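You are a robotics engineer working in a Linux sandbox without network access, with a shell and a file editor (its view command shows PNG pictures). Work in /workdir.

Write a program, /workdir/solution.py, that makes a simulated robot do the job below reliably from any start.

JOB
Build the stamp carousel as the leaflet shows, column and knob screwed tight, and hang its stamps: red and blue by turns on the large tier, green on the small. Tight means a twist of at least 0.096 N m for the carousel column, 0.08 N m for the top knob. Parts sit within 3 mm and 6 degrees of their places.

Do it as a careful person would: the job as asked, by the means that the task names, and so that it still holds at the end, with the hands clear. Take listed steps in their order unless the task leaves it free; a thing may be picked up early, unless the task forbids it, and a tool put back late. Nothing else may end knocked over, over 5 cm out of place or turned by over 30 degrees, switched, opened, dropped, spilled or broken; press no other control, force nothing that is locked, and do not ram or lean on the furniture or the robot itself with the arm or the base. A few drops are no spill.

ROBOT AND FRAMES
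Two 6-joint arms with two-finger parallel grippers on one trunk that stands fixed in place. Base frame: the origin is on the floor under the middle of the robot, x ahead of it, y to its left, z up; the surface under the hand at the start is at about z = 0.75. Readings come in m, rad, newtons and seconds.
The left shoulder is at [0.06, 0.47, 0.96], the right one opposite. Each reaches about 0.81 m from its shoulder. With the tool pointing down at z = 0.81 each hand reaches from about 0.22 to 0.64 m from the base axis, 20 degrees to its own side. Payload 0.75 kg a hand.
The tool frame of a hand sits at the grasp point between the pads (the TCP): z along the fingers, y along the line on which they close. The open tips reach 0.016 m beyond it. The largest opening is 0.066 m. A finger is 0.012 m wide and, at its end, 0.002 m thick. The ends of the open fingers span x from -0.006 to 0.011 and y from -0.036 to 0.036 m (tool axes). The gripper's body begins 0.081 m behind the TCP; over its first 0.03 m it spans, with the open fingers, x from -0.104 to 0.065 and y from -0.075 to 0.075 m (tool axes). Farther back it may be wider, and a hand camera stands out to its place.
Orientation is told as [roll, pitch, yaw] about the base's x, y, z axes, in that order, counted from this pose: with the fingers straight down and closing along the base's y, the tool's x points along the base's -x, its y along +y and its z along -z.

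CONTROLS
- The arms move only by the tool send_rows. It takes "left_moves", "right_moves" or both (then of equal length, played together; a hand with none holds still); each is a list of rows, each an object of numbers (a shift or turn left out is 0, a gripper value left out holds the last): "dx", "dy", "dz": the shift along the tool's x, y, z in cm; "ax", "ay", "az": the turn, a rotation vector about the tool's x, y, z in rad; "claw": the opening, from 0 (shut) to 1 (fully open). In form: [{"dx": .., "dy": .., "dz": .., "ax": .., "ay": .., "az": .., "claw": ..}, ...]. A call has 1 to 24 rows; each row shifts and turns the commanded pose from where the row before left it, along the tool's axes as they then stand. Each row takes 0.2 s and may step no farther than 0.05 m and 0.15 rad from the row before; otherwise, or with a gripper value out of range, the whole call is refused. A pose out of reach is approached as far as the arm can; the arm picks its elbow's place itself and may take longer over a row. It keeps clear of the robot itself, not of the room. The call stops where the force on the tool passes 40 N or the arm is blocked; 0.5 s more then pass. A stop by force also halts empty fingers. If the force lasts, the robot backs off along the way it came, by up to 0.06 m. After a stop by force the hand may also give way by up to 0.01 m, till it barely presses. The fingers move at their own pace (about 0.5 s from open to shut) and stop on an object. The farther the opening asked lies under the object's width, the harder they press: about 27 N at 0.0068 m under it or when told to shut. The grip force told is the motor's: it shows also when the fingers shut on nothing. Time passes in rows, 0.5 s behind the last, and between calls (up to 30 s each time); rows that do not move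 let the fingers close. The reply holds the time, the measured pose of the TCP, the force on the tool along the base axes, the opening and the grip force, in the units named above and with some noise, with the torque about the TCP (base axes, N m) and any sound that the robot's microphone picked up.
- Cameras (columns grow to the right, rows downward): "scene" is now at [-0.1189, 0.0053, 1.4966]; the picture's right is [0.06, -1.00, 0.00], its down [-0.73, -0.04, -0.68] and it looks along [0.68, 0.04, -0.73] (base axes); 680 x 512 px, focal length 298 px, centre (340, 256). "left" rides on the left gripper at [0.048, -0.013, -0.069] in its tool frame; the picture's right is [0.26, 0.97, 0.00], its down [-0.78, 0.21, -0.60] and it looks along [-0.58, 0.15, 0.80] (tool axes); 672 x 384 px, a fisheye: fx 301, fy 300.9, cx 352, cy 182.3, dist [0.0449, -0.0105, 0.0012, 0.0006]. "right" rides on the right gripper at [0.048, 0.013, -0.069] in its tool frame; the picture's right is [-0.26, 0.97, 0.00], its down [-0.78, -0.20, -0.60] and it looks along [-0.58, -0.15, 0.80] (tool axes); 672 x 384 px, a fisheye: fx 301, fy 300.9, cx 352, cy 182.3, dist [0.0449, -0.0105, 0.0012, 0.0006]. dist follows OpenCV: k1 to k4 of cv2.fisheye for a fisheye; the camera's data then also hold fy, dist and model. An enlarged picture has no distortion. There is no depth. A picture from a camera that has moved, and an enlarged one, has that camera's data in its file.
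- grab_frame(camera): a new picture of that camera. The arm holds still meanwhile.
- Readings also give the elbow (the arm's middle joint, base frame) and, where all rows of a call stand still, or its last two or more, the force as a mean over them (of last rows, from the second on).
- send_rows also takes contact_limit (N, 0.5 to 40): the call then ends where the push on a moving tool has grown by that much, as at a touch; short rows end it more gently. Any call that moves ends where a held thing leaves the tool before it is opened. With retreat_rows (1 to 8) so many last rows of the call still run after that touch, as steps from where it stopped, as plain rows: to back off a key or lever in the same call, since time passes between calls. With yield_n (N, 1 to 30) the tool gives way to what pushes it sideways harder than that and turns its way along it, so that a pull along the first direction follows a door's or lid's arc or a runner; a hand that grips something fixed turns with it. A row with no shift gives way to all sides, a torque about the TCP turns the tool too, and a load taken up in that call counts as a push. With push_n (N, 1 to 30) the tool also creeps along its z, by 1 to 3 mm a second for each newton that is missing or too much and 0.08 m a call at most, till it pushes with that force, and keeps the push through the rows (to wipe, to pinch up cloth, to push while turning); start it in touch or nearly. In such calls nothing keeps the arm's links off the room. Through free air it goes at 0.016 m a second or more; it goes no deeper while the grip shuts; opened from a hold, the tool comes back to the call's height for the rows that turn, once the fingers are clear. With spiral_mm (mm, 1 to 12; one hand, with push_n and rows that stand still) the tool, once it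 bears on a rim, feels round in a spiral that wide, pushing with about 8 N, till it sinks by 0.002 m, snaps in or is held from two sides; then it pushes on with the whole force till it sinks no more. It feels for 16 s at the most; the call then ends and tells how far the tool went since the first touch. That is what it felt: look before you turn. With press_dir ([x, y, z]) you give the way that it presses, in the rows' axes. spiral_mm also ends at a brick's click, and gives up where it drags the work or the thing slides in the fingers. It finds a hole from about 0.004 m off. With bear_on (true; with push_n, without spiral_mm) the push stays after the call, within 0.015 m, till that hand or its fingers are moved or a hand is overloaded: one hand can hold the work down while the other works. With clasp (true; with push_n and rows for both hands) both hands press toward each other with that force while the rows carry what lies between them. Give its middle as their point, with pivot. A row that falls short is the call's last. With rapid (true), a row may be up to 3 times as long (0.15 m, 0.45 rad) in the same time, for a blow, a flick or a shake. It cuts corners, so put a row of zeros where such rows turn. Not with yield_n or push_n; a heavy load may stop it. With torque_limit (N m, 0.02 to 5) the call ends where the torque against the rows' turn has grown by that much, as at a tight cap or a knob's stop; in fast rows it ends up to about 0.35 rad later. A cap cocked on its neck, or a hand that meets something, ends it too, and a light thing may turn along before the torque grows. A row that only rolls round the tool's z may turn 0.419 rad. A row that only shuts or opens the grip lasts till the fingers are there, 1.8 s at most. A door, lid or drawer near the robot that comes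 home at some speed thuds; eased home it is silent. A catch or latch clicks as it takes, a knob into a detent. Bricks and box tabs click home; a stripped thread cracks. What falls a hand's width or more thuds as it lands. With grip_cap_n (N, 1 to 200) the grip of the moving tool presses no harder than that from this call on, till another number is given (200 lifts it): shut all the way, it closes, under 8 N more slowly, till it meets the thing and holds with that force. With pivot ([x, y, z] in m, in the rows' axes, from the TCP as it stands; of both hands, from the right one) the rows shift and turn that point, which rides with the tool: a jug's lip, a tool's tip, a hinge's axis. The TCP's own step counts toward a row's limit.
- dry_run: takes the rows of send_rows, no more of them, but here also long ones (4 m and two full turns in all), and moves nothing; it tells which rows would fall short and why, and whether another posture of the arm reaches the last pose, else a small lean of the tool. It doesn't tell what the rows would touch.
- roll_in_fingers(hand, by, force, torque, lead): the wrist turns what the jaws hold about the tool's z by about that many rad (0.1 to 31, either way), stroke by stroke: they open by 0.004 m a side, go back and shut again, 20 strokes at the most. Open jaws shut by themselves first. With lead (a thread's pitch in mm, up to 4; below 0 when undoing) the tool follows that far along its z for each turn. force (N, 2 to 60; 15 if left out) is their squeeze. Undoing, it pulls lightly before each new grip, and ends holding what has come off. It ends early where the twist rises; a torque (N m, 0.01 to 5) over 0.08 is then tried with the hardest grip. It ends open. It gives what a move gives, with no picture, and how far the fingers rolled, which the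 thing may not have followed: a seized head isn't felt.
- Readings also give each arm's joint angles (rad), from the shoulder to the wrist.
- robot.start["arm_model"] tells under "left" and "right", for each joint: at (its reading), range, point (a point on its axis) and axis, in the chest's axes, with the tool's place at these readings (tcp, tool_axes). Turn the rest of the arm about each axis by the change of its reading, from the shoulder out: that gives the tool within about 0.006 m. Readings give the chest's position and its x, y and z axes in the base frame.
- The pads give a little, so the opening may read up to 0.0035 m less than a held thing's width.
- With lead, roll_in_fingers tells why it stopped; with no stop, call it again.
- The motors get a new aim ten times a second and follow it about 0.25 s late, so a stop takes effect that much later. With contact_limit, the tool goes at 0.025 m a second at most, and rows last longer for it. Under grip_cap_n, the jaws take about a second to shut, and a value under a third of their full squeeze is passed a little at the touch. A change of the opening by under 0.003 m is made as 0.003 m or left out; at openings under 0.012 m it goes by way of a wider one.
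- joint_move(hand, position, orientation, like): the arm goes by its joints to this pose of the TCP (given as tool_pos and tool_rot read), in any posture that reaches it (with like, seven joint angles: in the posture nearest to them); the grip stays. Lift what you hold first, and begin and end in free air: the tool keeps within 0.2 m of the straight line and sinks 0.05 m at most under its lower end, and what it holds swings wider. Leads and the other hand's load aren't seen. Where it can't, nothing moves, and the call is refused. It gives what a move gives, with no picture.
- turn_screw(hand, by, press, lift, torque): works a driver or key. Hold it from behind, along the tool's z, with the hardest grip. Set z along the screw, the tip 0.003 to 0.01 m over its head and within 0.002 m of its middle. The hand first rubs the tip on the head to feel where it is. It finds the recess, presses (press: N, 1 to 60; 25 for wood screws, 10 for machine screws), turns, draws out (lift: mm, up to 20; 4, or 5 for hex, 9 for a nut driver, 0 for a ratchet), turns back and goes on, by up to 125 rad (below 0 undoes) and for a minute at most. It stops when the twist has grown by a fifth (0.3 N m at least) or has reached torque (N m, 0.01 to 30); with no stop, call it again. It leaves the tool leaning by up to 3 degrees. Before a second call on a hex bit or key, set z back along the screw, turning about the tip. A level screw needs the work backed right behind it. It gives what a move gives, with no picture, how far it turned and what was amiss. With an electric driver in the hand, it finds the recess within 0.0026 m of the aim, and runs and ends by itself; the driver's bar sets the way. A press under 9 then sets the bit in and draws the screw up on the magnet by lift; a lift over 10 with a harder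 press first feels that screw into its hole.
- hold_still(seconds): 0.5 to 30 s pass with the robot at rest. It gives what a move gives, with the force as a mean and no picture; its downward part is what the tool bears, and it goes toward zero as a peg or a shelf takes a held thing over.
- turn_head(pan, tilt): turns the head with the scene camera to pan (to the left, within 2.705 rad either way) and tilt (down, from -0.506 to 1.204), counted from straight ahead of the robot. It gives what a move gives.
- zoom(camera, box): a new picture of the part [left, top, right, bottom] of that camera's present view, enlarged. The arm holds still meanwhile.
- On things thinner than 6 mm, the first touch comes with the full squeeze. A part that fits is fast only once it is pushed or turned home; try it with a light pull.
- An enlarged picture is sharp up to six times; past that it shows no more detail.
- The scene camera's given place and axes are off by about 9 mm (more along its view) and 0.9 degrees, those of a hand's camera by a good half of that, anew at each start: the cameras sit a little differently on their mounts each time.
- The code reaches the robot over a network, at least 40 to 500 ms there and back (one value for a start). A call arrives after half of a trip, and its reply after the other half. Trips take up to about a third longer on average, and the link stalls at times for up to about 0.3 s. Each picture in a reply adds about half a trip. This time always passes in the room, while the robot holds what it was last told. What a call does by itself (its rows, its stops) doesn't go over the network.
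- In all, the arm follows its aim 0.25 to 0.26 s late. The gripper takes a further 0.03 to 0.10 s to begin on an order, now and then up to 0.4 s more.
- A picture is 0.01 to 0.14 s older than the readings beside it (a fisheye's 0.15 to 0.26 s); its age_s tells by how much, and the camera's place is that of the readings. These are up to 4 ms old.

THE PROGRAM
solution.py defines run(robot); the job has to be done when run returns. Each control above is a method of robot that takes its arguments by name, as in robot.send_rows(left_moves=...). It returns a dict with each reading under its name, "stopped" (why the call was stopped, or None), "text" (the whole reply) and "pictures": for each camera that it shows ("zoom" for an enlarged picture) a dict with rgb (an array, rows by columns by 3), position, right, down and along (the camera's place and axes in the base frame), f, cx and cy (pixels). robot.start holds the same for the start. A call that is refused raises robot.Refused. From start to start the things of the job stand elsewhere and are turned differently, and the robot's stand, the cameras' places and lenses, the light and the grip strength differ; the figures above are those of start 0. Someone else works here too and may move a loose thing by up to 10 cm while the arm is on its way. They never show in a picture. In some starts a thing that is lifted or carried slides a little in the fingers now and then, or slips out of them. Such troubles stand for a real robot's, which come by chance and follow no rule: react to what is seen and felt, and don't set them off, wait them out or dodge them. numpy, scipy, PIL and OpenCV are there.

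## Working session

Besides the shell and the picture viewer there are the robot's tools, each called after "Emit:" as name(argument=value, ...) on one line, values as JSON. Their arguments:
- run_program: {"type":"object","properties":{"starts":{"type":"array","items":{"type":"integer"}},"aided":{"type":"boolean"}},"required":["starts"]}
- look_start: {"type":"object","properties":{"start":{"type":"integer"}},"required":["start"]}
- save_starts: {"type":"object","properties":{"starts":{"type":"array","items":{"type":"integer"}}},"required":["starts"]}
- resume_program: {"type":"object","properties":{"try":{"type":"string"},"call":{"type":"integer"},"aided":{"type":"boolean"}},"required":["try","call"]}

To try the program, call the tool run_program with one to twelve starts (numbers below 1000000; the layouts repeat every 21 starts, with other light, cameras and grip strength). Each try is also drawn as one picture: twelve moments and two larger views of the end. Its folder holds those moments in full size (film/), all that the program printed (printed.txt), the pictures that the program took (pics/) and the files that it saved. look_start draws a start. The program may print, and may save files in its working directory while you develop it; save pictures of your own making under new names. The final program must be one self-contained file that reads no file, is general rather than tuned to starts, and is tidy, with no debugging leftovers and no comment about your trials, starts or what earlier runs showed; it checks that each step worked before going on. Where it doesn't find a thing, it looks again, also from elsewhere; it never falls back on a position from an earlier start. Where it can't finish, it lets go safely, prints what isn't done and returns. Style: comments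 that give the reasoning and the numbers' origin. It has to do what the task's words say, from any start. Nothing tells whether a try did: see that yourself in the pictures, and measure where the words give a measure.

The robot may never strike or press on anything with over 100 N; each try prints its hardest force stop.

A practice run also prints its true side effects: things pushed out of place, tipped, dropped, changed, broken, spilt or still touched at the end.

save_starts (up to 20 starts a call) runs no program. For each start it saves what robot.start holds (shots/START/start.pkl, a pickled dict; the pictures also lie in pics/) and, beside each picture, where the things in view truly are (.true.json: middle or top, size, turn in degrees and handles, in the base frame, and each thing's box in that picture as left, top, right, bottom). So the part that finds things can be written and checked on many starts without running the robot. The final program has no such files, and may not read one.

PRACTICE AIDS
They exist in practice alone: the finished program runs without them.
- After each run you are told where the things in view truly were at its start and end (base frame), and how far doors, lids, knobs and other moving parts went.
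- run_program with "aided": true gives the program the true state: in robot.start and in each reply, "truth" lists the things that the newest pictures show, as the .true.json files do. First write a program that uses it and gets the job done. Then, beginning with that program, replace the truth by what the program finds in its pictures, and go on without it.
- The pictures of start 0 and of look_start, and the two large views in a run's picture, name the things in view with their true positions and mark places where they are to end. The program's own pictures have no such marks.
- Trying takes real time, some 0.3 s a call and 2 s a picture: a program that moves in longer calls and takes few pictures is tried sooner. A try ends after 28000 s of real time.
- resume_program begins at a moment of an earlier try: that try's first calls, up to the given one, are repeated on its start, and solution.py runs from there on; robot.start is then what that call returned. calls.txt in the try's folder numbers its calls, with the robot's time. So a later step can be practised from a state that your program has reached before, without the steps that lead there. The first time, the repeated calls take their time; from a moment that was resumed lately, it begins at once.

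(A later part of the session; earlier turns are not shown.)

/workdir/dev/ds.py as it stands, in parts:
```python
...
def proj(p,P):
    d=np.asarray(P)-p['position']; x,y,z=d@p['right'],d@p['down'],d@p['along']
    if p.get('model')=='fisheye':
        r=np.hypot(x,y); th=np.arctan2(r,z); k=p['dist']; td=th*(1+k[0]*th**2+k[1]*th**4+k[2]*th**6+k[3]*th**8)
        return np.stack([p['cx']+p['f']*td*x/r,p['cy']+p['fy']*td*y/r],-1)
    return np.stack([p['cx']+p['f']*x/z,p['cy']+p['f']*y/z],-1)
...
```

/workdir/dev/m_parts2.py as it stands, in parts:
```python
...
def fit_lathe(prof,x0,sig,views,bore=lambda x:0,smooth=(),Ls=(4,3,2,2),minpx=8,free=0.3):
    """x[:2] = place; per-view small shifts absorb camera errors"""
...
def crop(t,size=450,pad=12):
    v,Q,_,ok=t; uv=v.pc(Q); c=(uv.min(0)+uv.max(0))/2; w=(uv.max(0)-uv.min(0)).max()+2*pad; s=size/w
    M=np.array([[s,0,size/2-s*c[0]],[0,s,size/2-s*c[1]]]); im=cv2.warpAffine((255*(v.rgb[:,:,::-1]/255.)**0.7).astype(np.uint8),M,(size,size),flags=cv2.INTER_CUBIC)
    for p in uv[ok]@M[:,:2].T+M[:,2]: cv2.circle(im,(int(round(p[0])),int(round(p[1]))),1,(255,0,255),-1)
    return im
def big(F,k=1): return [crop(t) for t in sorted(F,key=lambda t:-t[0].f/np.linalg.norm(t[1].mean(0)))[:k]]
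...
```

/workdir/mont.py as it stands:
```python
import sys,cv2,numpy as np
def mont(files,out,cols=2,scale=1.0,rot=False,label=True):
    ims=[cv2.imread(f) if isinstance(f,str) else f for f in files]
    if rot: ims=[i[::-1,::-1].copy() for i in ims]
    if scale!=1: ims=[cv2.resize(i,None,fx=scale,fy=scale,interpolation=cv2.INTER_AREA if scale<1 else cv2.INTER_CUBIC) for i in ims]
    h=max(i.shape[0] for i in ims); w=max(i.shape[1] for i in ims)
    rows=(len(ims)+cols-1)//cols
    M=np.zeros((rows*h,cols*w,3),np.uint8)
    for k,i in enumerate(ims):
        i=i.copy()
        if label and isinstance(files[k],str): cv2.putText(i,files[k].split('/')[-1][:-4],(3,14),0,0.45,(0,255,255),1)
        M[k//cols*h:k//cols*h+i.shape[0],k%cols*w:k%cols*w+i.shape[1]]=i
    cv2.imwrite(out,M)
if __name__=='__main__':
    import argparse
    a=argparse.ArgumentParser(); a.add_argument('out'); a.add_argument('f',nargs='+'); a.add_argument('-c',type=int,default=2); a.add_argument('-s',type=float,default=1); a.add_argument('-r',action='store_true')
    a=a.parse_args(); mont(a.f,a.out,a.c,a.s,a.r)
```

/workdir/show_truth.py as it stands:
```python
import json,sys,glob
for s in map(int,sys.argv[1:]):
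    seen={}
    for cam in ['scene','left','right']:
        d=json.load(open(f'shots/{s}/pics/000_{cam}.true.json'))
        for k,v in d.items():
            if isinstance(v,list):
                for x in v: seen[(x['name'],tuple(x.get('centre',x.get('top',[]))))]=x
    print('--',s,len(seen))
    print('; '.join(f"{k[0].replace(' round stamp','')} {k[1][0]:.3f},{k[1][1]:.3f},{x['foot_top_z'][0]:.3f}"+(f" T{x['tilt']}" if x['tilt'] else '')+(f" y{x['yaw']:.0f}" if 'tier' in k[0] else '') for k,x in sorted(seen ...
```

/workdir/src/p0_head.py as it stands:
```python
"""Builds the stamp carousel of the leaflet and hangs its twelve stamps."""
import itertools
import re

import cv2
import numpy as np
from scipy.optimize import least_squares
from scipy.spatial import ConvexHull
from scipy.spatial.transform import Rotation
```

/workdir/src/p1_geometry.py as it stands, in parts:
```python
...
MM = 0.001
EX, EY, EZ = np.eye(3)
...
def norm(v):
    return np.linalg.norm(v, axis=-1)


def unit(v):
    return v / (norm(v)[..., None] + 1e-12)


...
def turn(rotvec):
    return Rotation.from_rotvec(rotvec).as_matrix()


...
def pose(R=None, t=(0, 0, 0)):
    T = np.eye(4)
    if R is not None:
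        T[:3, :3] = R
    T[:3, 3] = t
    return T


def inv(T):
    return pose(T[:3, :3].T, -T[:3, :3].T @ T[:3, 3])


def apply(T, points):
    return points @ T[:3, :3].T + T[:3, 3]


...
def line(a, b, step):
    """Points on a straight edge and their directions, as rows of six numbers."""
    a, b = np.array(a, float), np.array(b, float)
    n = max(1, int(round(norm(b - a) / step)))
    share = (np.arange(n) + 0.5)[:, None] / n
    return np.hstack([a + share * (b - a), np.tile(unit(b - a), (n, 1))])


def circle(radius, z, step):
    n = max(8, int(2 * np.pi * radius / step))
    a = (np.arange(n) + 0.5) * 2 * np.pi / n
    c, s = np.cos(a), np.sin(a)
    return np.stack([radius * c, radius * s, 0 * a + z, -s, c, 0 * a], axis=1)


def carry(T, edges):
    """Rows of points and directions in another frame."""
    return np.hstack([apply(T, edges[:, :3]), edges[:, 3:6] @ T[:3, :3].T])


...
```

View /workdir/start0/pics/000_scene.png

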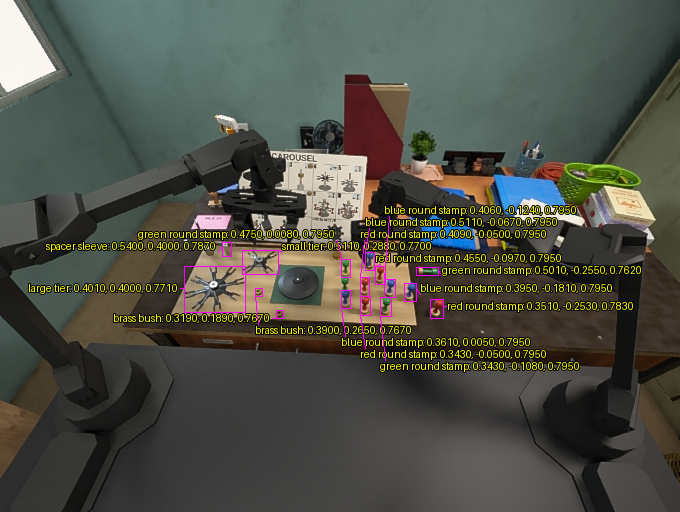

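```bash
cd /workdir && cat dev/m_board2.py dev/m_parts2.py dev/m_parts.py; ls runs/004_start0/pics | grep png | tr '\n' ' '; ls /tmp/*.pkl
```

```text
import sys; sys.path.insert(0,'dev'); sys.path.insert(0,'.')
from ds import *; from v0 import *; from kin0 import rot_of; from mont import mont
from scipy.spatial import ConvexHull
np.set_printoptions(precision=4,suppress=True,linewidth=220)
# x0,y0,y1,xrail,xback,zrail,mat half,mat z,base r,base z
m0=np.array([-.1235,-.345,.345,.142,.152,.012,.075,.001,.0625,.005])
def board(m,eye):
    x0,y0,y1,xr,xb,zr,a,zm,rb,zb=m; E=[]
    E+=[line([x0,y0,0],[x0,y1,0],110),line([x0,y0,0],[xr,y0,0],45),line([x0,y1,0],[xr,y1,0],45),line([xr,y0,0],[xr,y1,0],90),line([xr,y0,zr],[xr,y1,zr],60),line([xb,y0,zr],[xb,y1,zr],90)]
    c=[(a,a,zm),(-a,a,zm),(-a,-a,zm),(a,-a,zm)]; E+=[line(c[i],c[i-1],30) for i in range(4)]
    E+=[line([x0,y0,-.012],[x0,y1,-.012],60),line([x0,y0,-.012],[xr,y0,-.012],25),line([x0,y1,-.012],[xr,y1,-.012],25)]
    ok=[np.ones(len(e[0]),bool) for e in E]; ok[10][:]=eye[0]<x0-.03; ok[11][:]=eye[1]<y0-.03; ok[12][:]=eye[1]>y1+.03
    return *cat(E),np.concatenate(ok)
FH=np.array([(.0085,-.001,.017),(-.0035,-.001,.017),(.0085,.003,.017),(-.0035,.003,.017),(.017,.002,-.02),(-.017,.002,-.02),(.017,.02,-.02),(-.017,.02,-.02),(.028,.004,-.045),(.028,.028,-.045),(.028,.006,-.07),(.028,.028,-.07),(-.035,.006,-.07),(-.035,.028,-.07)])
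def fmask(v,h,st,em):
    R=rot_of(st[h+'_tool_rot']); t=st[h+'_tool_pos']; M=np.zeros((v.h,v.w),np.uint8)
    for sg in(1,-1):
        P=(FH+[0,st[h+'_finger_gap']/2,0])*[1,sg,1]-em
        for s in ConvexHull(P).simplices:
            tri=np.concatenate([np.linspace(P[s[i]],P[s[i-1]],8) for i in(0,2,1)]); cv2.fillPoly(M,[v.proj(tri@R.T+t).round().astype(np.int32)],1)
    return cv2.dilate(M,np.ones((5,5)))
def term(v,m,e,O):
    P,T,ok=board(m,v.t-O); R=rv(e[3:])@v.R; Q=(P+O-v.t-e[:3])@R
    if hasattr(v,'mask'):
        uv=v.pc(Q).round().astype(int); ok=ok&(v.mask[uv[:,1].clip(0,v.h-1),uv[:,0].clip(0,v.w-1)]==0)
    return v,Q,T@R,ok
def coarse(v,m,O):
    im=cv2.GaussianBlur(v.img,(0,0),2); gx=cv2.Sobel(im,-1,1,0)/8; gy=cv2.Sobel(im,-1,0,1)/8
    xx,yy,xy=(gx*gx).sum(2),(gy*gy).sum(2),(gx*gy).sum(2); tr=xx+yy+0.02**2; A=(xx-yy)/tr; B=2*xy/tr
    _,Q,T,ok=term(v,m,np.zeros(6),O); uv=v.pc(Q); ok&=v.inside(uv); t=unit(v.pc(Q+1e-5*T)-uv)[ok]; c2=t[:,1]**2-t[:,0]**2; s2=-2*t[:,0]*t[:,1]
    J=np.stack([(v.pc(term(v,m,d*1e-4,O)[1])-uv)[ok]/1e-4 for d in np.eye(6)[3:]],-1); uv=uv[ok]
    g=np.arange(-.12,.121,.015); G=np.stack(np.meshgrid(g,g,g),-1).reshape(-1,3)
    U=(uv[None]+np.einsum('nij,gj->gni',J,G)).round().astype(int); u=U[...,0].clip(0,v.w-1); w=U[...,1].clip(0,v.h-1)
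    S=(np.maximum(A[w,u]*c2+B[w,u]*s2,0)*(v.mask[w,u]==0)).sum(1); out=[]
    for _ in range(4):
        k=S.argmax(); out.append(np.r_[0,0,0,G[k]]); S[np.abs(G-G[k]).max(1)<.031]=0
    return out
if __name__=='__main__':
    O=np.array([.43,.15,.762]); e0=pickle.load(open('/tmp/e0.pkl','rb'))
    L4=load_run('runs/004_start0'); L6=load_run('runs/006_start0'); V=[View(p) for p in L4['pics']+L6['pics'] if p['tag']=='scene']
    for v in V: v.t=v.t+e0[:3]; v.R=rv(e0[3:])@v.R
    print(V[8].onz(np.array([(255,578),(440,206),(900,250),(900,237),(900,225)])/1.6,np.array([.762,.774,.762,.774,.774])[:,None])-O)
    m,inf=fit(lambda x:[term(v,x,np.zeros(6),O) for v in V],m0,[.005]*5+[.001,.001,.0001,1,1],Ls=(10,6,3,2),verbose=True); print(m)
    EM={(0,'left'):[-.0002,-.0006,.0013],(0,'right'):[.0005,.0061,0],(13,'left'):[-.0026,.0074,.0072],(13,'right'):[.0074,.0023,-.0095]}
    out=[]
    for s,L,O in((0,L6,O),(13,load_run('runs/006_start13'),np.array([.43,.05,.762]))):
        for p in L['pics']:
            if p['tag'] not in('cal','fing'): continue
            v=View(p); h=p['cam']; em=np.array(EM[s,h]); v.mask=fmask(v,h,p['state'],em); v.t=v.t+rot_of(p['state'][h+'_tool_rot'])@em
            C=[fit(lambda e:[term(v,m,e,O)],c,[.015]*3+[.05]*3,Ls=(14,8,4,2)) for c in coarse(v,m,O)]
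            e,inf=max(C,key=lambda c:c[1]['frac']*c[1]['n']); out.append((s,p['file'],e,inf['frac'],inf['n'],inf['rms']))
    pickle.dump((m,out),open('/tmp/poses.pkl','wb'))
    for o in out[::4]: print(o[0],o[1][-13:],(o[2]*1e3).round(),round(o[3],2),o[4],round(o[5],2))
    print(np.sort([o[3] for o in out])[:12])
import sys; sys.path.insert(0,'dev'); sys.path.insert(0,'.')
from ds import *; from v0 import View,fit,draw,rv; from mont import mont; import v0
exec(open('src/p0_head.py').read()+open('src/p1_geometry.py').read())
np.set_printoptions(precision=2,suppress=True,linewidth=220)
HV,ZV,SV=pickle.load(open('/tmp/views0.pkl','rb'))
def fit_lathe(prof,x0,sig,views,bore=lambda x:0,smooth=(),Ls=(4,3,2,2),minpx=8,free=0.3):
    """x[:2] = place; per-view small shifts absorb camera errors"""
    x=np.array(x0,float); n=len(x); V=[]
    for v in views:
        c=np.r_[x[:2],np.array(prof(x))[:,1].mean()]*MM; uv=v.proj(c[None]); d=norm(c-v.t)
        if v.inside(uv,-30)[0] and (c-v.t)@v.R[:,2]>0 and v.f*0.01/d>minpx: V.append(v)
    x=np.r_[x,np.zeros(3*len(V))]; sig=np.r_[sig,[free]*3*len(V)]
    for L in Ls:
        S=Lathe(prof(x),bore(x),smooth); p0=S.profile; OL=[]
        for i,v in enumerate(V):
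            c=(np.r_[x[:2],0]+x[n+3*i:n+3*i+3])*MM; E=S.outline(v.t-c,max(3*norm(c-v.t)/v.f,0.0006)); r=np.hypot(E[:,0],E[:,1])
            seg=np.diff(p0,axis=0); rz=np.c_[r,E[:,2]]; s=np.clip(((rz[:,None]-p0[:-1])*seg).sum(-1)/(seg**2).sum(-1),0,1); d=norm(rz[:,None]-p0[:-1]-s[...,None]*seg); k=d.argmin(1); isb=d.min(1)>1e-5
            ok=np.ones(len(E),bool)
            if hasattr(v,'mask'): uv=v.proj(E[:,:3]+c).round().astype(int); ok=v.mask[uv[:,1].clip(0,v.h-1),uv[:,0].clip(0,v.w-1)]==0
            OL.append((E,r,k,s[np.arange(len(k)),k],isb,ok))
        def f(y):
            p=np.array(prof(y))*MM; out=[]
            for i,(v,(E,r,k,s,isb,ok)) in enumerate(zip(V,OL)):
                rz=p[k]+s[:,None]*(p[k+1]-p[k]); rz[isb]=[bore(y)*MM,p[-1,1]]
                P=np.c_[E[:,:2]*(rz[:,0]/r)[:,None],rz[:,1]]+(np.r_[y[:2],0]+y[n+3*i:n+3*i+3])*MM; out.append((v,(P-v.t)@v.R,E[:,3:]@v.R,ok))
            return out
        x,inf=fit(f,x,sig,Ls=(L,),g0=0.02)
    print(len(V),round(inf['frac'],2),x[:n],'\n   sd',np.sqrt(np.diag(inf['cov']))[:n]); return f(x)
def crop(t,size=450,pad=12):
    v,Q,_,ok=t; uv=v.pc(Q); c=(uv.min(0)+uv.max(0))/2; w=(uv.max(0)-uv.min(0)).max()+2*pad; s=size/w
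    M=np.array([[s,0,size/2-s*c[0]],[0,s,size/2-s*c[1]]]); im=cv2.warpAffine((255*(v.rgb[:,:,::-1]/255.)**0.7).astype(np.uint8),M,(size,size),flags=cv2.INTER_CUBIC)
    for p in uv[ok]@M[:,:2].T+M[:,2]: cv2.circle(im,(int(round(p[0])),int(round(p[1]))),1,(255,0,255),-1)
    return im
def big(F,k=1): return [crop(t) for t in sorted(F,key=lambda t:-t[0].f/np.linalg.norm(t[1].mean(0)))[:k]]
if __name__=='__main__':
    ims=[]; A=HV+ZV+SV
    print('base'); ims+=big(fit_lathe(lambda x:[(x[2],1),(x[2],x[3]),(x[4],x[5]),(x[6],x[7]),(x[8],x[9]),(x[10],x[11]),(x[12],x[11]),(x[12],x[13]),(x[14],x[15])],[0,0,62.5,6,48,13,18,20,16,21,15,26,4,33,3,34.5],[1]*2+[2]*14,A),3)
    print('column'); ims+=big(fit_lathe(lambda x:[(12,0),(12,30),(x[2],30),(x[2],x[3]),(x[4],x[3]+.5),(x[4],x[5]),(x[6],x[7])],[114.6,314.4,4,140,3,148,2,149.5],[1,1,.5,2,.5,2,1,2],A),2)
    print('sleeve'); ims+=big(fit_lathe(lambda x:[(x[2],0),(x[2],x[3])],[110,250,8,50,4.4],[1,1,.5,1,.5],A,bore=lambda x:x[4]))
    print('bush'); ims+=big(fit_lathe(lambda x:[(x[2],0),(x[2],x[3])],[-111,39,10,10,4.5],[1,1,.5,1,.5],A,bore=lambda x:x[4]))
    print('hub'); ims+=big(fit_lathe(lambda x:[(x[2],3),(x[2],x[3]),(x[5],x[6])],[-29,250,12,18,4.5,11,19],[1,1,.5,1,.5,1,1],A,bore=lambda x:x[4]))
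    print('knob'); ims+=big(fit_lathe(lambda x:[(x[2],0),(x[2],x[3]),(x[4],x[3]),(x[4],x[5]),(x[6],x[7])],[110,-112,7,7,13,18,11.5,20],[2,2,2,2,1,2,1,2],A,Ls=(6,4,3,2,2)),1)
    print('stamp'); ims+=big(fit_lathe(lambda x:[(x[2],0),(x[2],x[3]),(x[4],x[3]),(x[4],x[5]),(x[6],x[5]),(x[6],x[7]),(x[8],x[9]),(x[8],x[10]),(x[11],x[10]),(x[11],x[12]),(x[13],x[14]),(x[15],x[16]),(x[17],65.5)],[-69,-145,12,2.5,13,13,7,14,4.5,18,45,11,57,9.5,61.5,6.5,64.3,2],[1,1]+[1.5]*16,A,smooth=(6,9,10,11,12)),3)
    mont(ims,'/tmp/a.png',4,0.8)
import sys; sys.path.insert(0,'dev'); sys.path.insert(0,'.')
from ds import *; from v0 import View,fit,draw,rv; from mont import mont; from kin0 import rot_of
exec(open('src/p0_head.py').read()+open('src/p1_geometry.py').read())
import m_board2 as B
np.set_printoptions(precision=2,suppress=True,linewidth=220)
O=np.array([.43,.15,.762]); mb=np.array([-.125,-.345,.345,.1478,.156,.0145,.075,.001,0,0])
CP=pickle.load(open('/tmp/camposes.pkl','rb')); PP={p['file']:p for p in load_run('runs/006_start0')['pics']}
EM={'left':[-.0002,-.0006,.0013],'right':[.0005,.0061,0]}
HV=[]
for h in('left','right'):
    for f,t,R,e in CP[0,h]:
        v=View(PP[f]); v.mask=B.fmask(v,h,PP[f]['state'],np.array(EM[h])); v.t=t; v.R=R
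        e,_=fit(lambda e:[B.term(v,mb,e,O)],np.zeros(6),[.001]*3+[.003]*3,Ls=(3,2)); v.t=t+e[:3]-O; v.R=rv(e[3:])@R; HV.append(v)
L4=load_run('runs/004_start0'); ZV=[]
for p in L4['pics']:
    if p['cam']!='left': continue
    v=View(p)
    if p['box'] is None:
        if len(ZV)>=7: break
        v.mask=B.fmask(v,'left',p['state'],np.array(EM['left']))
        e,inf=max([fit(lambda e:[B.term(v,mb,e,O)],c,[.005]*3+[.05]*3,Ls=(14,8,4,2)) for c in B.coarse(v,mb,O)],key=lambda c:c[1]['frac']); print(e*1e3,inf['frac'])
    else: v.t=v.t+e[:3]-O; v.R=rv(e[3:])@v.R; ZV.append(v)
e0=pickle.load(open('/tmp/e0.pkl','rb')); SV=[View(p) for p in L4['pics'] if p['tag']=='scene']
for v in SV: v.t=v.t+e0[:3]-O; v.R=rv(e0[3:])@v.R
pickle.dump((HV,ZV,SV),open('/tmp/views0.pkl','wb'))
def tri(obs):
    A=np.zeros((3,3));b=np.zeros(3)
    for v,uv in obs: d=v.ray(uv); M=np.eye(3)-np.outer(d,d); A+=M; b+=M@v.t
    return np.linalg.solve(A,b)*1e3
def flip(u,v): return (671-u/.75,671-v/.75)
def onaxis(v,uv,xy):
    d=v.ray(uv); s=((np.array(xy)-v.t[:2])@d[:2])/(d[:2]@d[:2]); P=v.t+s*d; return np.array([np.linalg.norm(P[:2]-xy),P[2]])*1e3
print('stud top',onaxis(ZV[1],flip(118,127),[0,0]),'stud foot',onaxis(ZV[1],flip(116,172),[0,0]),'stud r',onaxis(ZV[1],flip(143,165),[0,0]),'boss',onaxis(ZV[1],flip(215,185),[0,0]))
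c=tri([(ZV[2],flip(725-504,128)),(ZV[6],flip(1138-1008,694-504))]); print('hex top',c); c=c[:2]/1e3
for n,uv in dict(tip=(654,686),thr=(669,712),sh=(668,738),shl=(626,735)).items(): print(n,onaxis(ZV[5],flip(uv[0]-504,uv[1]-504),c))
for n,uv in dict(hexr=(1180,700),hexl=(1098,695),rod=(1152,690)).items(): print(n,onaxis(ZV[6],flip(uv[0]-1008,uv[1]-504),c))
000_left.png 000_right.png 000_scene.png 093_zoom.png 094_zoom.png 095_zoom.png 096_zoom.png 097_zoom.png 098_zoom.png 099_zoom.png 103_left.png 104_zoom.png 105_zoom.png 110_left.png 111_zoom.png 112_zoom.png 114_left.png 115_zoom.png 116_zoom.png 117_zoom.png 121_right.png 122_zoom.png 123_zoom.png 124_zoom.png 127_zoom.png 128_zoom.png 129_left.png 131_zoom.png 132_left.png /tmp/camposes.pkl
/tmp/e0.pkl
/tmp/kin.pkl
/tmp/poses.pkl
/tmp/views0.pkl
```

```bash
cd /workdir && python3 mont.py /tmp/a.png runs/004_start0/pics/{093,094,095,096,097,098,099,104,105,111,112,115,116,117,122,123,124,127,128,131}_zoom.png -c 5 -s 0.45
```

```text
(no output)
```

View /tmp/a.png

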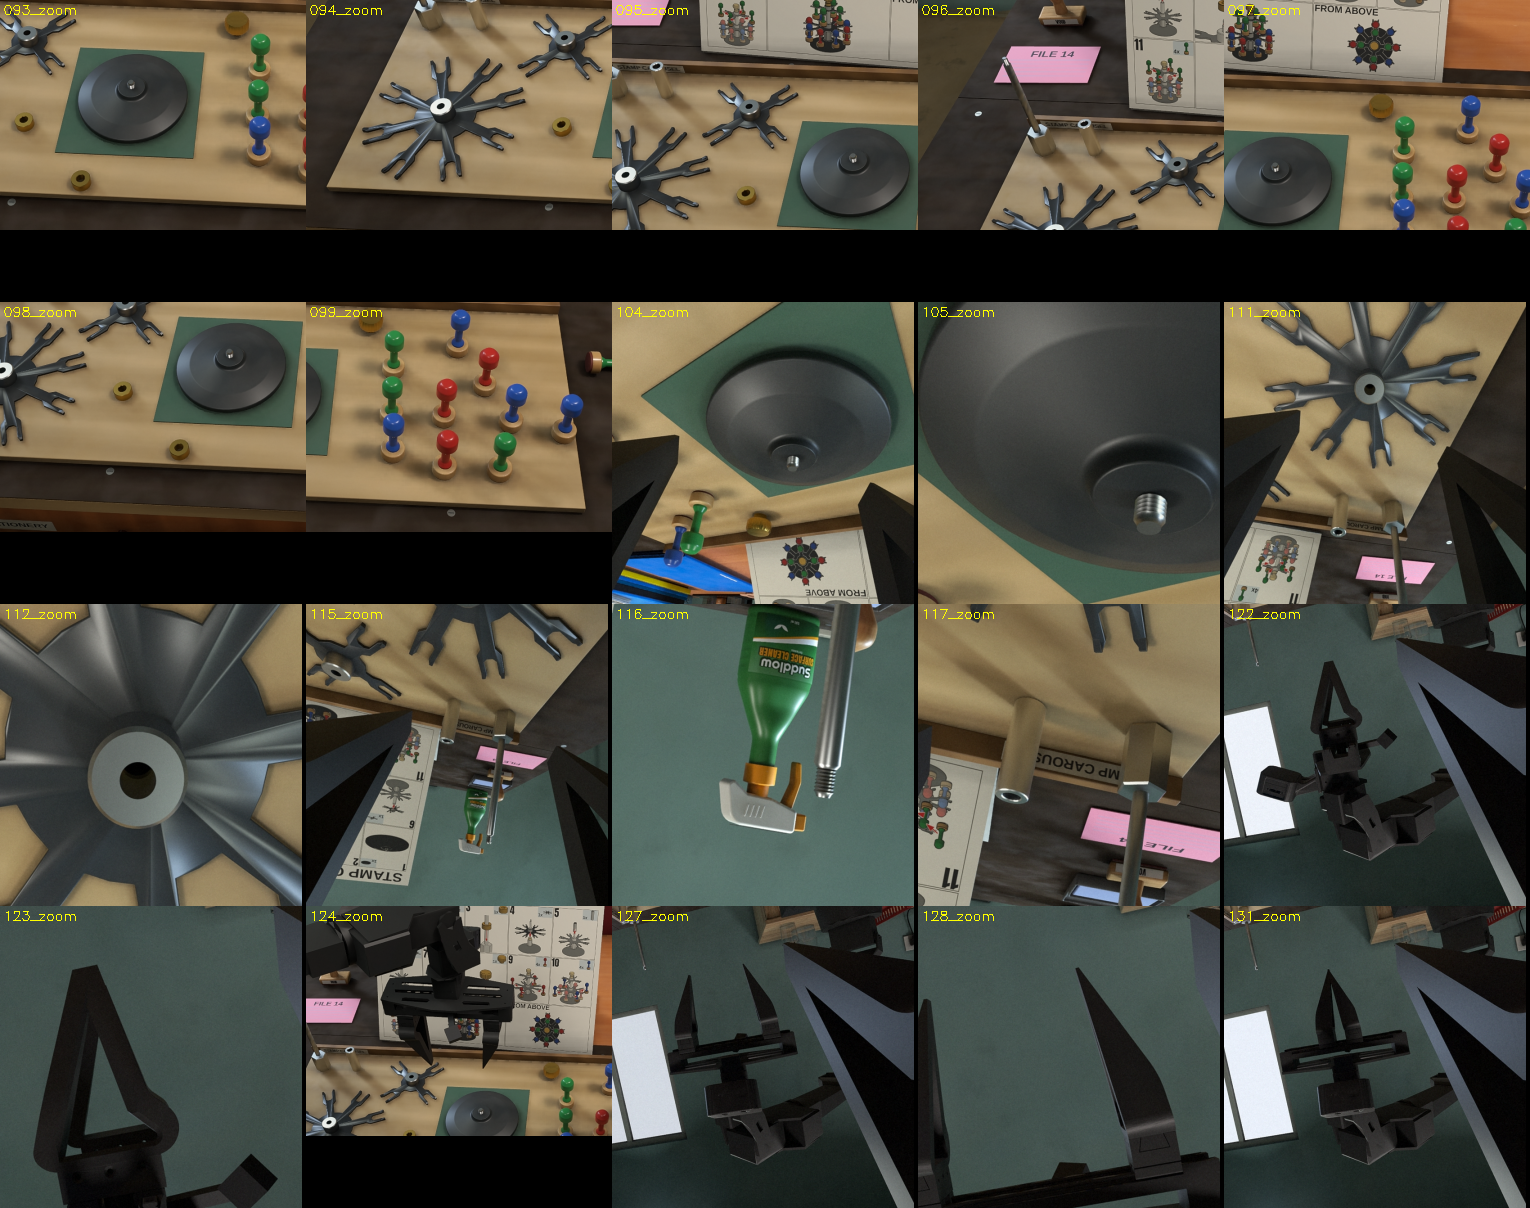

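```bash
cd /workdir && cat > dev/m_tier.py <<'E'
import sys; sys.path.insert(0,'dev'); sys.path.insert(0,'.')
from ds import *; from v0 import View,fit,draw,rv; from mont import mont
np.set_printoptions(precision=2,suppress=True,linewidth=220)
HV,ZV,SV=pickle.load(open('/tmp/views0.pkl','rb'))
def orth(v,c,yaw,z,xr,yr,res):
    xs=np.arange(*xr,res); ys=np.arange(yr[1],yr[0],-res); X,Y=np.meshgrid(xs,ys); cs,sn=np.cos(yaw),np.sin(yaw)
    P=np.stack([c[0]+X*cs-Y*sn,c[1]+X*sn+Y*cs,0*X+z],-1)*1e-3; uv=v.proj(P).astype(np.float32)
    im=cv2.remap(v.rgb[:,:,::-1],uv[...,0],uv[...,1],cv2.INTER_CUBIC); im=(255*(im/255.)**0.7).astype(np.uint8)
    for x in range(int(np.ceil(xr[0]/10))*10,xr[1],10):
        u=int((x-xr[0])/res); cv2.line(im,(u,0),(u,6),(0,255,255)); cv2.putText(im,str(x),(u-8,18),0,0.35,(0,255,255))
        for y in range(int(np.ceil(yr[0]/10))*10,yr[1],10): cv2.circle(im,(u,int((yr[1]-y)/res)),1,(255,0,255),-1)
    return im
if __name__=='__main__':
    a=orth(ZV[2],(-29,250),np.radians(-68),4,(-100,100),(-100,100),0.25); b=orth(SV[1],(-29,250),np.radians(-68),4,(-100,100),(-100,100),0.25)
    mont([a,b],'/tmp/a.png',2)
E
python3 dev/m_tier.py
```

```text
(no output)
```

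View /tmp/a.png

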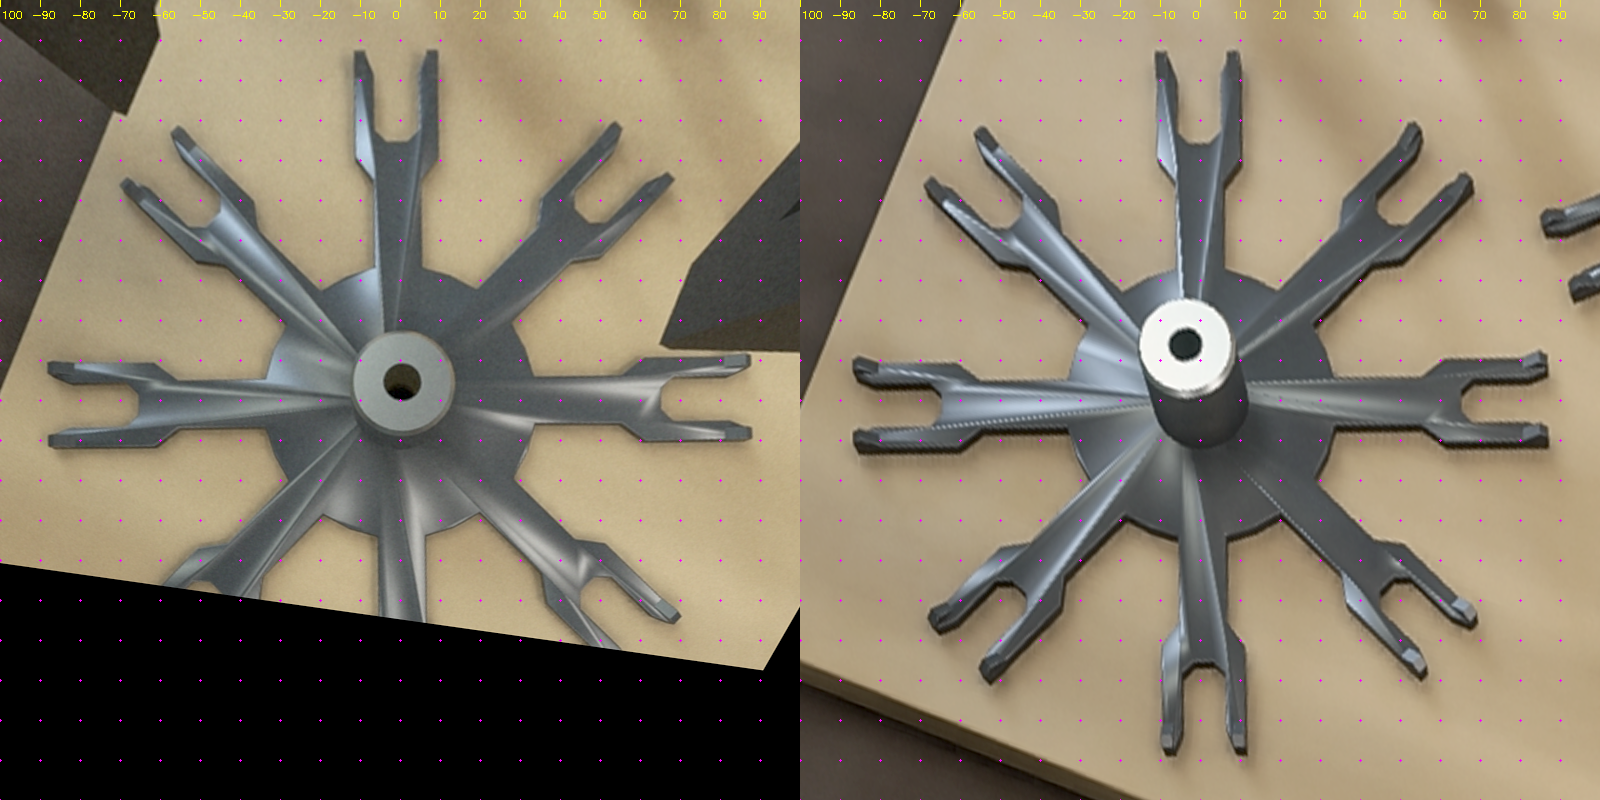

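```bash
cd /workdir && cat > dev/m_tier2.py <<'E'
import sys; sys.path.insert(0,'dev'); sys.path.insert(0,'.')
from m_tier import *
def cr(v,P,w,size=500):
    uv=v.proj(np.array(P)[None]*1e-3)[0]; px=v.f*w*1e-3/np.linalg.norm(np.array(P)*1e-3-v.t); s=size/px
    M=np.array([[s,0,size/2-s*uv[0]],[0,s,size/2-s*uv[1]]]); return cv2.warpAffine((255*(v.rgb[:,:,::-1]/255.)**0.7).astype(np.uint8),M,(size,size),flags=cv2.INTER_CUBIC)
c=np.array([-29,250,0]); h=lambda a:np.array([np.cos(np.radians(a)),np.sin(np.radians(a)),0])
ims=[orth(SV[2],(81,138),np.radians(-45),4,(-65,65),(-65,65),0.26),cr(SV[1],c+75*h(-68-90),45),cr(SV[1],c+75*h(-68-45),45),cr(ZV[6],c+80*h(22),40)[::-1,::-1],cr(ZV[4],c+78*h(-23),45)[::-1,::-1],cr(ZV[0],[-55,25,5],70)[::-1,::-1]]
mont(ims,'/tmp/a.png',3)
E
python3 dev/m_tier2.py
```

```text
(no output)
```

View /tmp/a.png

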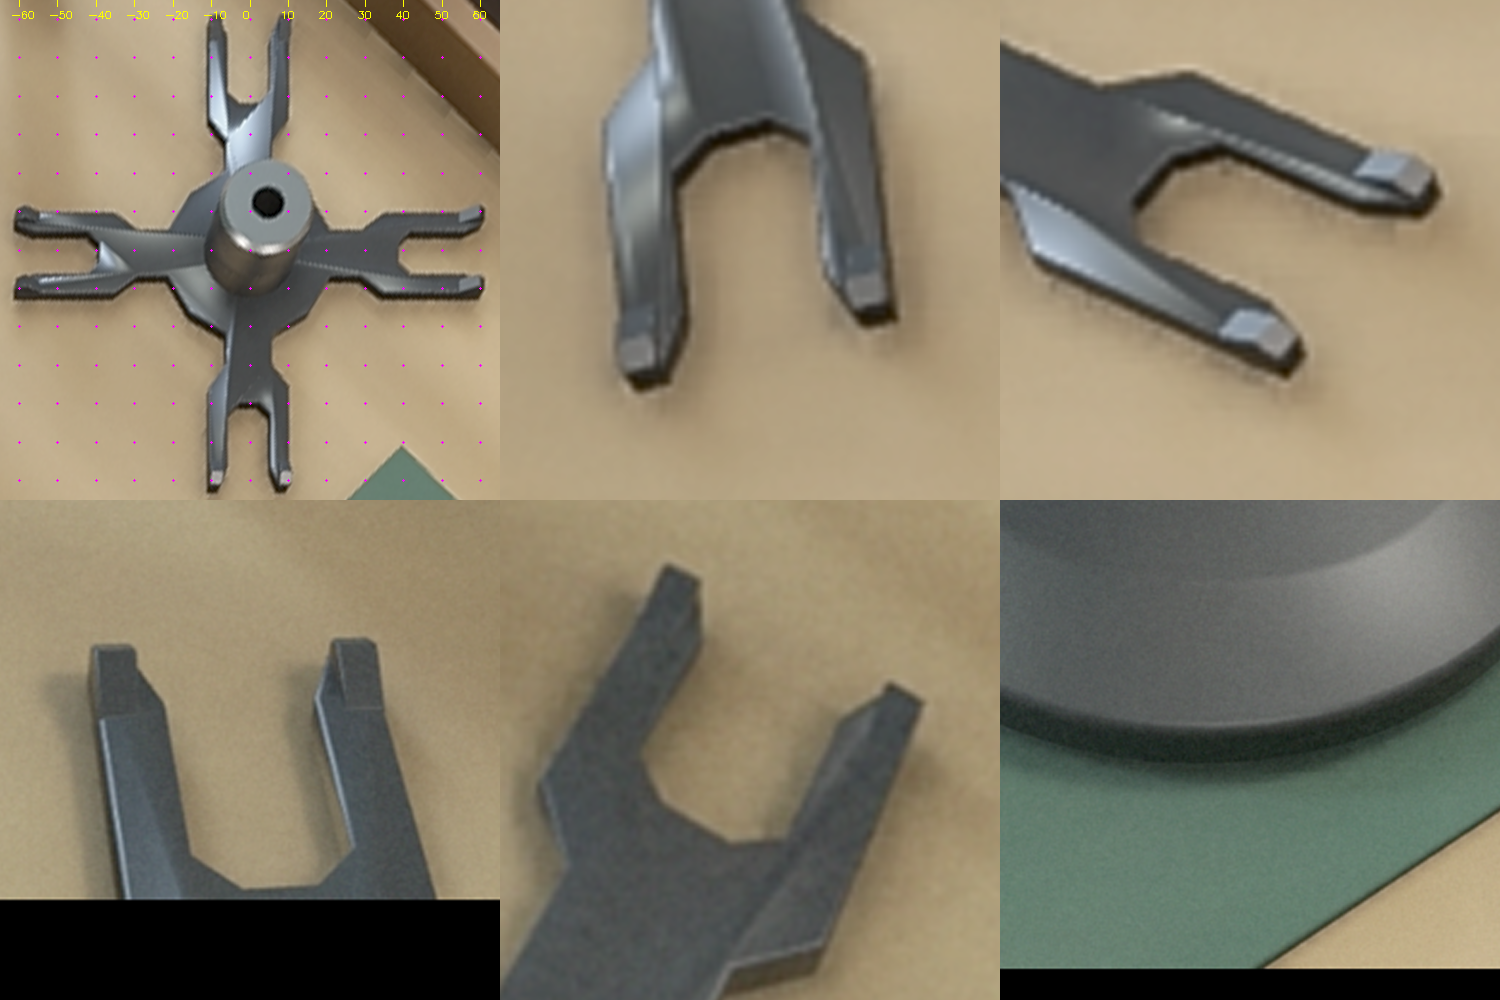

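```bash
cd /workdir && cat > dev/m_tier3.py <<'E'
import sys; sys.path.insert(0,'dev'); sys.path.insert(0,'.')
from m_parts2 import *
def tier(x,n,eye):
    cx,cy,yaw,disc,aw,r1,r2,ow,tip,tw,r3,sw,r4,r5,bw,t,z0=x[:17]
    half=[(np.sqrt(disc**2-aw**2),aw),(r1,aw),(r2,ow),(tip,ow),(tip,tw),(r3,sw),(r4,sw),(r5,bw)]
    poly=[(a,-b) for a,b in half]+[(a,b) for a,b in half[::-1]]
    N=[6,2,8,1,2,5,1,2,1,5,2,1,8,2,6]; E=[]; ok=[]
    for k in range(n):
        T=pose(turn(EZ*(yaw+2*np.pi*k/n)),np.array([cx,cy,0])*MM); e=apply(inv(T),eye)
        for (a,b),m in zip(zip(poly,poly[1:]),N):
            for z in(t,z0):
                A=np.r_[a,z]*MM;B=np.r_[b,z]*MM; L=line(A,B,norm(B-A)/m); E.append(carry(T,L)); out=np.cross(B-A,EZ); ok.append(np.full(m,z==t or unit(e-A)@unit(out)>0.3))
    return np.vstack(E),np.concatenate(ok)
for n,x0,V in((8,[-29,250,np.radians(-68),33,5.5,55,60,10.5,87,7.5,83,5.5,67.5,65,2.5,3,0],[ZV[2],ZV[6],SV[1],SV[2]]+HV[:14]),(4,[81,138,np.radians(-45),21,5.5,29,34,10.5,61,7.5,57,5.5,41.5,39,2.5,3,0],[ZV[4],SV[2],SV[3]]+HV[:20])):
    x0=np.r_[x0,np.zeros(3*len(V))]; sig=np.r_[1,1,.03,[1]*14,[.3]*3*len(V)]
    def f(x):
        out=[]
        for i,v in enumerate(V):
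            E,_=tier(x,n,v.t); _,ok=tier(x0,n,v.t); P=E[:,:3]+x[17+3*i:20+3*i]*MM
            if hasattr(v,'mask'): uv=v.proj(P).round().astype(int); ok=ok&(v.mask[uv[:,1].clip(0,v.h-1),uv[:,0].clip(0,v.w-1)]==0)
            out.append((v,(P-v.t)@v.R,E[:,3:]@v.R,ok))
        return out
    V=V[:7]; x0=x0[:17+21]; sig=sig[:38]
    x,inf=fit(f,x0,sig,Ls=(4,3,2)); print(x[:17],inf['frac'])
A=HV+ZV+SV
ims=big(fit_lathe(lambda x:[(x[2],x[4]),(x[2],x[3]),(x[5],x[6])],[0,0,62.9,7.3,3,46,16],[1]*2+[2]*5,A),3)
ims+=[crop(f(x)[1])]
mont(ims,'/tmp/a.png',4,0.9)
E
time python3 dev/m_tier3.py
```

```text
[-28.94 250.04  -1.18  33.     5.92  55.06  61.01  10.42  87.     7.7   82.22   5.61  67.79  64.96   2.26   2.95   0.65] 0.8472222222222222
[ 81.08 138.22  -0.79  21.     5.98  29.01  34.96  10.41  60.93   7.81  56.25   5.53  41.69  38.99   2.34   2.8    0.53] 0.8394202898550724
50 0.67 [-0.08  0.03 62.9   7.2   6.8  45.93 16.22] 
   sd [0.06 0.05 0.03 0.08 0.09 0.03 0.08]
real	0m43.580s
user	0m44.817s
sys	0m0.284s
```

View /tmp/a.png

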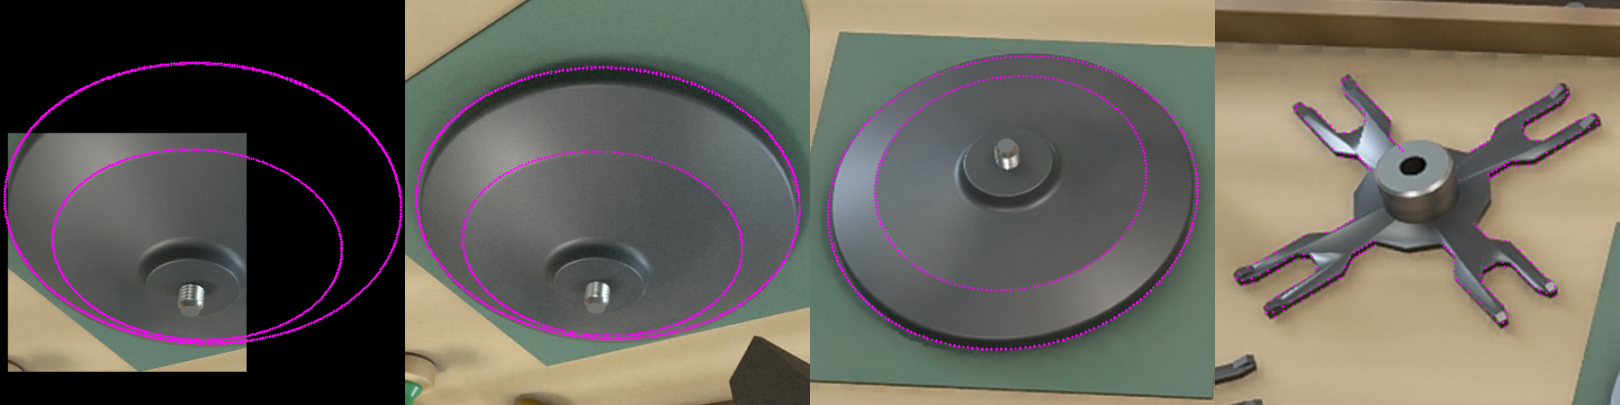

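```bash
cd /workdir
cat > /tmp/t.py <<'E'
import sys; sys.path.insert(0,'dev'); sys.path.insert(0,'.')
from m_parts2 import *
ims=big(fit_lathe(lambda x:[(x[2],x[3]),(x[4],x[7]),(x[5],x[6])],[0,0,63,6.5,60,46,16,11],[1]*2+[2]*6,ZV+SV+HV[::5]),3)
import pickle
s=pickle.load(open('shots/0/start.pkl','rb'))
np.set_printoptions(precision=4)
for h in('left','right'):
    for k,v in s['arm_model'][h].items(): print(h,k,np.array(v).tolist())
for n in range(20):
    s=pickle.load(open(f'shots/{n}/start.pkl','rb')); print(n,np.round(s['chest position'],4),np.round(s['chest axes'][0],4),np.round(s['left_tool_pos'],2),np.round(s['right_tool_pos'],2),np.round(s['head pan, tilt'],2), np.round(s['pictures']['scene']['position'],2))
E
python3 /tmp/t.py; python3 show_truth.py 0 5 | cut -c1-900
```

```text
16 0.78 [ 0.09  0.28 61.85  4.4  61.29 46.01 15.82  9.91] 
   sd [0.11 0.09 0.04 0.15 0.03 0.03 0.13 0.13]
left at [0.88122, 0.15149, 0.0, 1.35595, -0.00017, 1.65003, 0.87668]
left range [[-3.05433, 3.05433], [-1.81514, 1.22173], [0.0, 0.0], [0.03491, 3.10669], [-3.05433, 3.05433], [-1.8326, 2.19911], [-3.05433, 3.05433]]
left point [[0.06, 0.47, -0.0481], [0.06, 0.47, 0.0], [0.06, 0.47, 0.0], [0.1262, 0.3897, 0.2876], [0.2532, 0.2357, 0.3002], [0.3167, 0.1587, 0.3066], [0.3157, 0.16, 0.2018]]
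left axis [[0.0, 0.0, -1.0], [0.7715, 0.6362, 0.0], [0.0, 0.0, 0.0], [0.7715, 0.6362, 0.0], [-0.6349, 0.77, -0.0633], [0.7715, 0.6362, 0.0002], [0.01, -0.0124, 0.9999]]
left slides [False, False, False, False, False, False, False]
left tcp [0.3148, 0.1611, 0.1068]
left tool_axes [[-1.0, 0.0037, 0.0092], [0.0038, 0.9999, 0.0124], [-0.0092, 0.0124, -0.9999]]
right at [0.9519, 0.49812, 0.0, 1.14476, -0.00017, 1.51669, 0.94667]
right range [[-3.05433, 3.05433], [-1.81514, 1.22173], [0.0, 0.0], [0.03491, 3.10669], [-3.05433, 3.05433], [-1.8326, 2.19911], [-3.05433, 3.05433]]
right point [[0.06, -0.47, -0.048], [0.06, -0.47, 0.0], [0.06, -0.47, 0.0], [0.1735, -0.3106, 0.2351], [0.2892, -0.1481, 0.2207], [0.3471, -0.0669, 0.2135], [0.346, -0.0685, 0.1087]]
right axis [[0.0, 0.0, 1.0], [-0.8146, 0.5801, 0.0], [0.0, 0.0, 0.0], [-0.8146, 0.5801, 0.0], [0.5786, 0.8124, -0.0721], [-0.8146, 0.5801, -0.0002], [-0.0103, -0.0148, -0.9998]]
right slides [False, False, False, False, False, False, False]
right tcp [0.3451, -0.0699, 0.0138]
right tool_axes [[-0.9999, -0.0045, 0.0096], [-0.0046, 0.9999, -0.0148], [-0.0095, -0.0148, -0.9998]]
0 [-0.0002  0.      0.96  ] [ 1.     -0.0002  0.    ] [0.31 0.16 1.07] [ 0.34 -0.07  0.97] [0.06 0.82] [-0.12  0.01  1.5 ]
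1 [0.0001 0.     0.96  ] [ 1.     -0.0002  0.    ] [0.27 0.11 1.07] [ 0.31 -0.17  1.06] [-0.    0.85] [-0.12 -0.    1.49]
2 [0.0002 0.0001 0.9602] [1. 0. 0.] [0.36 0.32 1.  ] [ 0.29 -0.04  1.06] [0.23 0.92] [-0.13  0.02  1.49]
3 [ 0.     -0.0002  0.96  ] [1. 0. 0.] [0.37 0.18 0.98] [ 0.34 -0.08  1.03] [0.14 0.8 ] [-0.12  0.01  1.5 ]
4 [0.     0.0001 0.9599] [ 1.     -0.0002  0.    ] [0.36 0.21 1.  ] [ 0.34 -0.1   1.02] [0.29 1.07] [-0.14  0.02  1.48]
5 [-0.0001 -0.0001  0.9599] [ 1.     -0.0002  0.    ] [0.35 0.06 1.02] [ 0.34 -0.25  1.09] [-0.05  0.71] [-0.11 -0.    1.51]
6 [-0.     -0.0001  0.9602] [ 1.     -0.0002  0.    ] [0.33 0.12 1.04] [ 0.36 -0.22  1.  ] [0.14 0.92] [-0.13  0.01  1.49]
7 [ 0.0002 -0.      0.9599] [ 1.     -0.0002  0.    ] [0.27 0.1  1.08] [ 0.32 -0.16  1.07] [0.22 0.93] [-0.13  0.02  1.49]
8 [-0.0002 -0.0001  0.9599] [1. 0. 0.] [0.34 0.11 1.01] [ 0.4  -0.25  1.03] [0.28 0.94] [-0.13  0.02  1.49]
9 [-0.0001 -0.0001  0.96  ] [1. 0. 0.] [0.26 0.12 1.08] [ 0.26 -0.12  1.06] [-0.04  0.96] [-0.13 -0.    1.49]
10 [ 0.0001 -0.0001  0.9598] [ 1.     -0.0002  0.    ] [0.4  0.33 1.  ] [ 0.35 -0.03  0.97] [0.26 0.93] [-0.13  0.02  1.49]
11 [0.     0.0001 0.96  ] [ 1.     -0.0002  0.    ] [0.36 0.21 1.06] [ 0.34 -0.09  1.02] [0.02 0.89] [-0.12  0.    1.49]
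12 [-0.0001 -0.0001  0.96  ] [1. 0. 0.] [0.27 0.1  1.07] [ 0.33 -0.13  1.03] [0.27 1.07] [-0.14  0.02  1.48]
13 [-0.     -0.      0.9601] [ 1.     -0.0002  0.    ] [0.34 0.09 1.02] [ 0.32 -0.16  1.07] [-0.08  0.77] [-0.12 -0.01  1.5 ]
14 [ 0.     -0.0001  0.9601] [ 1.     -0.0002  0.    ] [0.34 0.25 1.03] [ 0.28 -0.07  1.06] [0.32 0.78] [-0.12  0.03  1.5 ]
15 [ 0.0001 -0.0001  0.96  ] [1. 0. 0.] [0.33 0.11 0.97] [ 0.32 -0.16  1.03] [0.1  0.92] [-0.13  0.01  1.49]
16 [0.0001 0.     0.9601] [ 1.     -0.0002  0.    ] [0.37 0.18 1.01] [ 0.34 -0.1   1.04] [0.15 0.99] [-0.13  0.01  1.48]
17 [0.0001 0.0002 0.9601] [1. 0. 0.] [0.32 0.27 1.08] [ 0.35 -0.05  0.97] [0.11 1.04] [-0.13  0.01  1.48]
18 [0.0002 0.     0.9601] [ 1.     -0.0002  0.    ] [0.33 0.13 1.06] [ 0.32 -0.16  1.07] [0.02 1.02] [-0.13  0.    1.48]
19 [-0.0001  0.0002  0.96  ] [ 1.     -0.0002  0.    ] [0.29 0.04 1.05] [ 0.37 -0.27  1.09] [-0.03  0.85] [-0.12 -0.    1.49]
-- 0 16
blue 0.361,0.005,0.762; blue 0.395,-0.181,0.762; blue 0.406,-0.124,0.762; blue 0.511,-0.067,0.762; brass bush 0.319,0.189,0.762; brass bush 0.390,0.265,0.762; green 0.343,-0.108,0.762; green 0.475,0.008,0.762; green 0.501,-0.255,0.742 T92; large tier 0.401,0.400,0.762 y-68; red 0.343,-0.050,0.762; red 0.351,-0.253,0.750; red 0.409,-0.050,0.762; red 0.455,-0.097,0.762; small tier 0.511,0.288,0.762 y-45; spacer sleeve 0.540,0.400,0.762
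-- 5 16
blue 0.343,-0.142,0.762; blue 0.360,-0.370,0.750; blue 0.387,-0.287,0.762; blue 0.475,-0.200,0.762; brass bush 0.316,0.105,0.762; brass bush 0.390,0.115,0.762; green 0.324,-0.260,0.762; green 0.475,-0.142,0.762; green 0.524,-0.387,0.750; large tier 0.401,0.250,0.762 y-68; red 0.311,-0.400,0.750; red 0.343,-0.200,0.762; red 0.409,-0.200,0.762; red 0.523,-0.247,0.762; small tier 0.511,0.138,0.762 y-45; spacer sleeve 0.540,0.250,0.762
```

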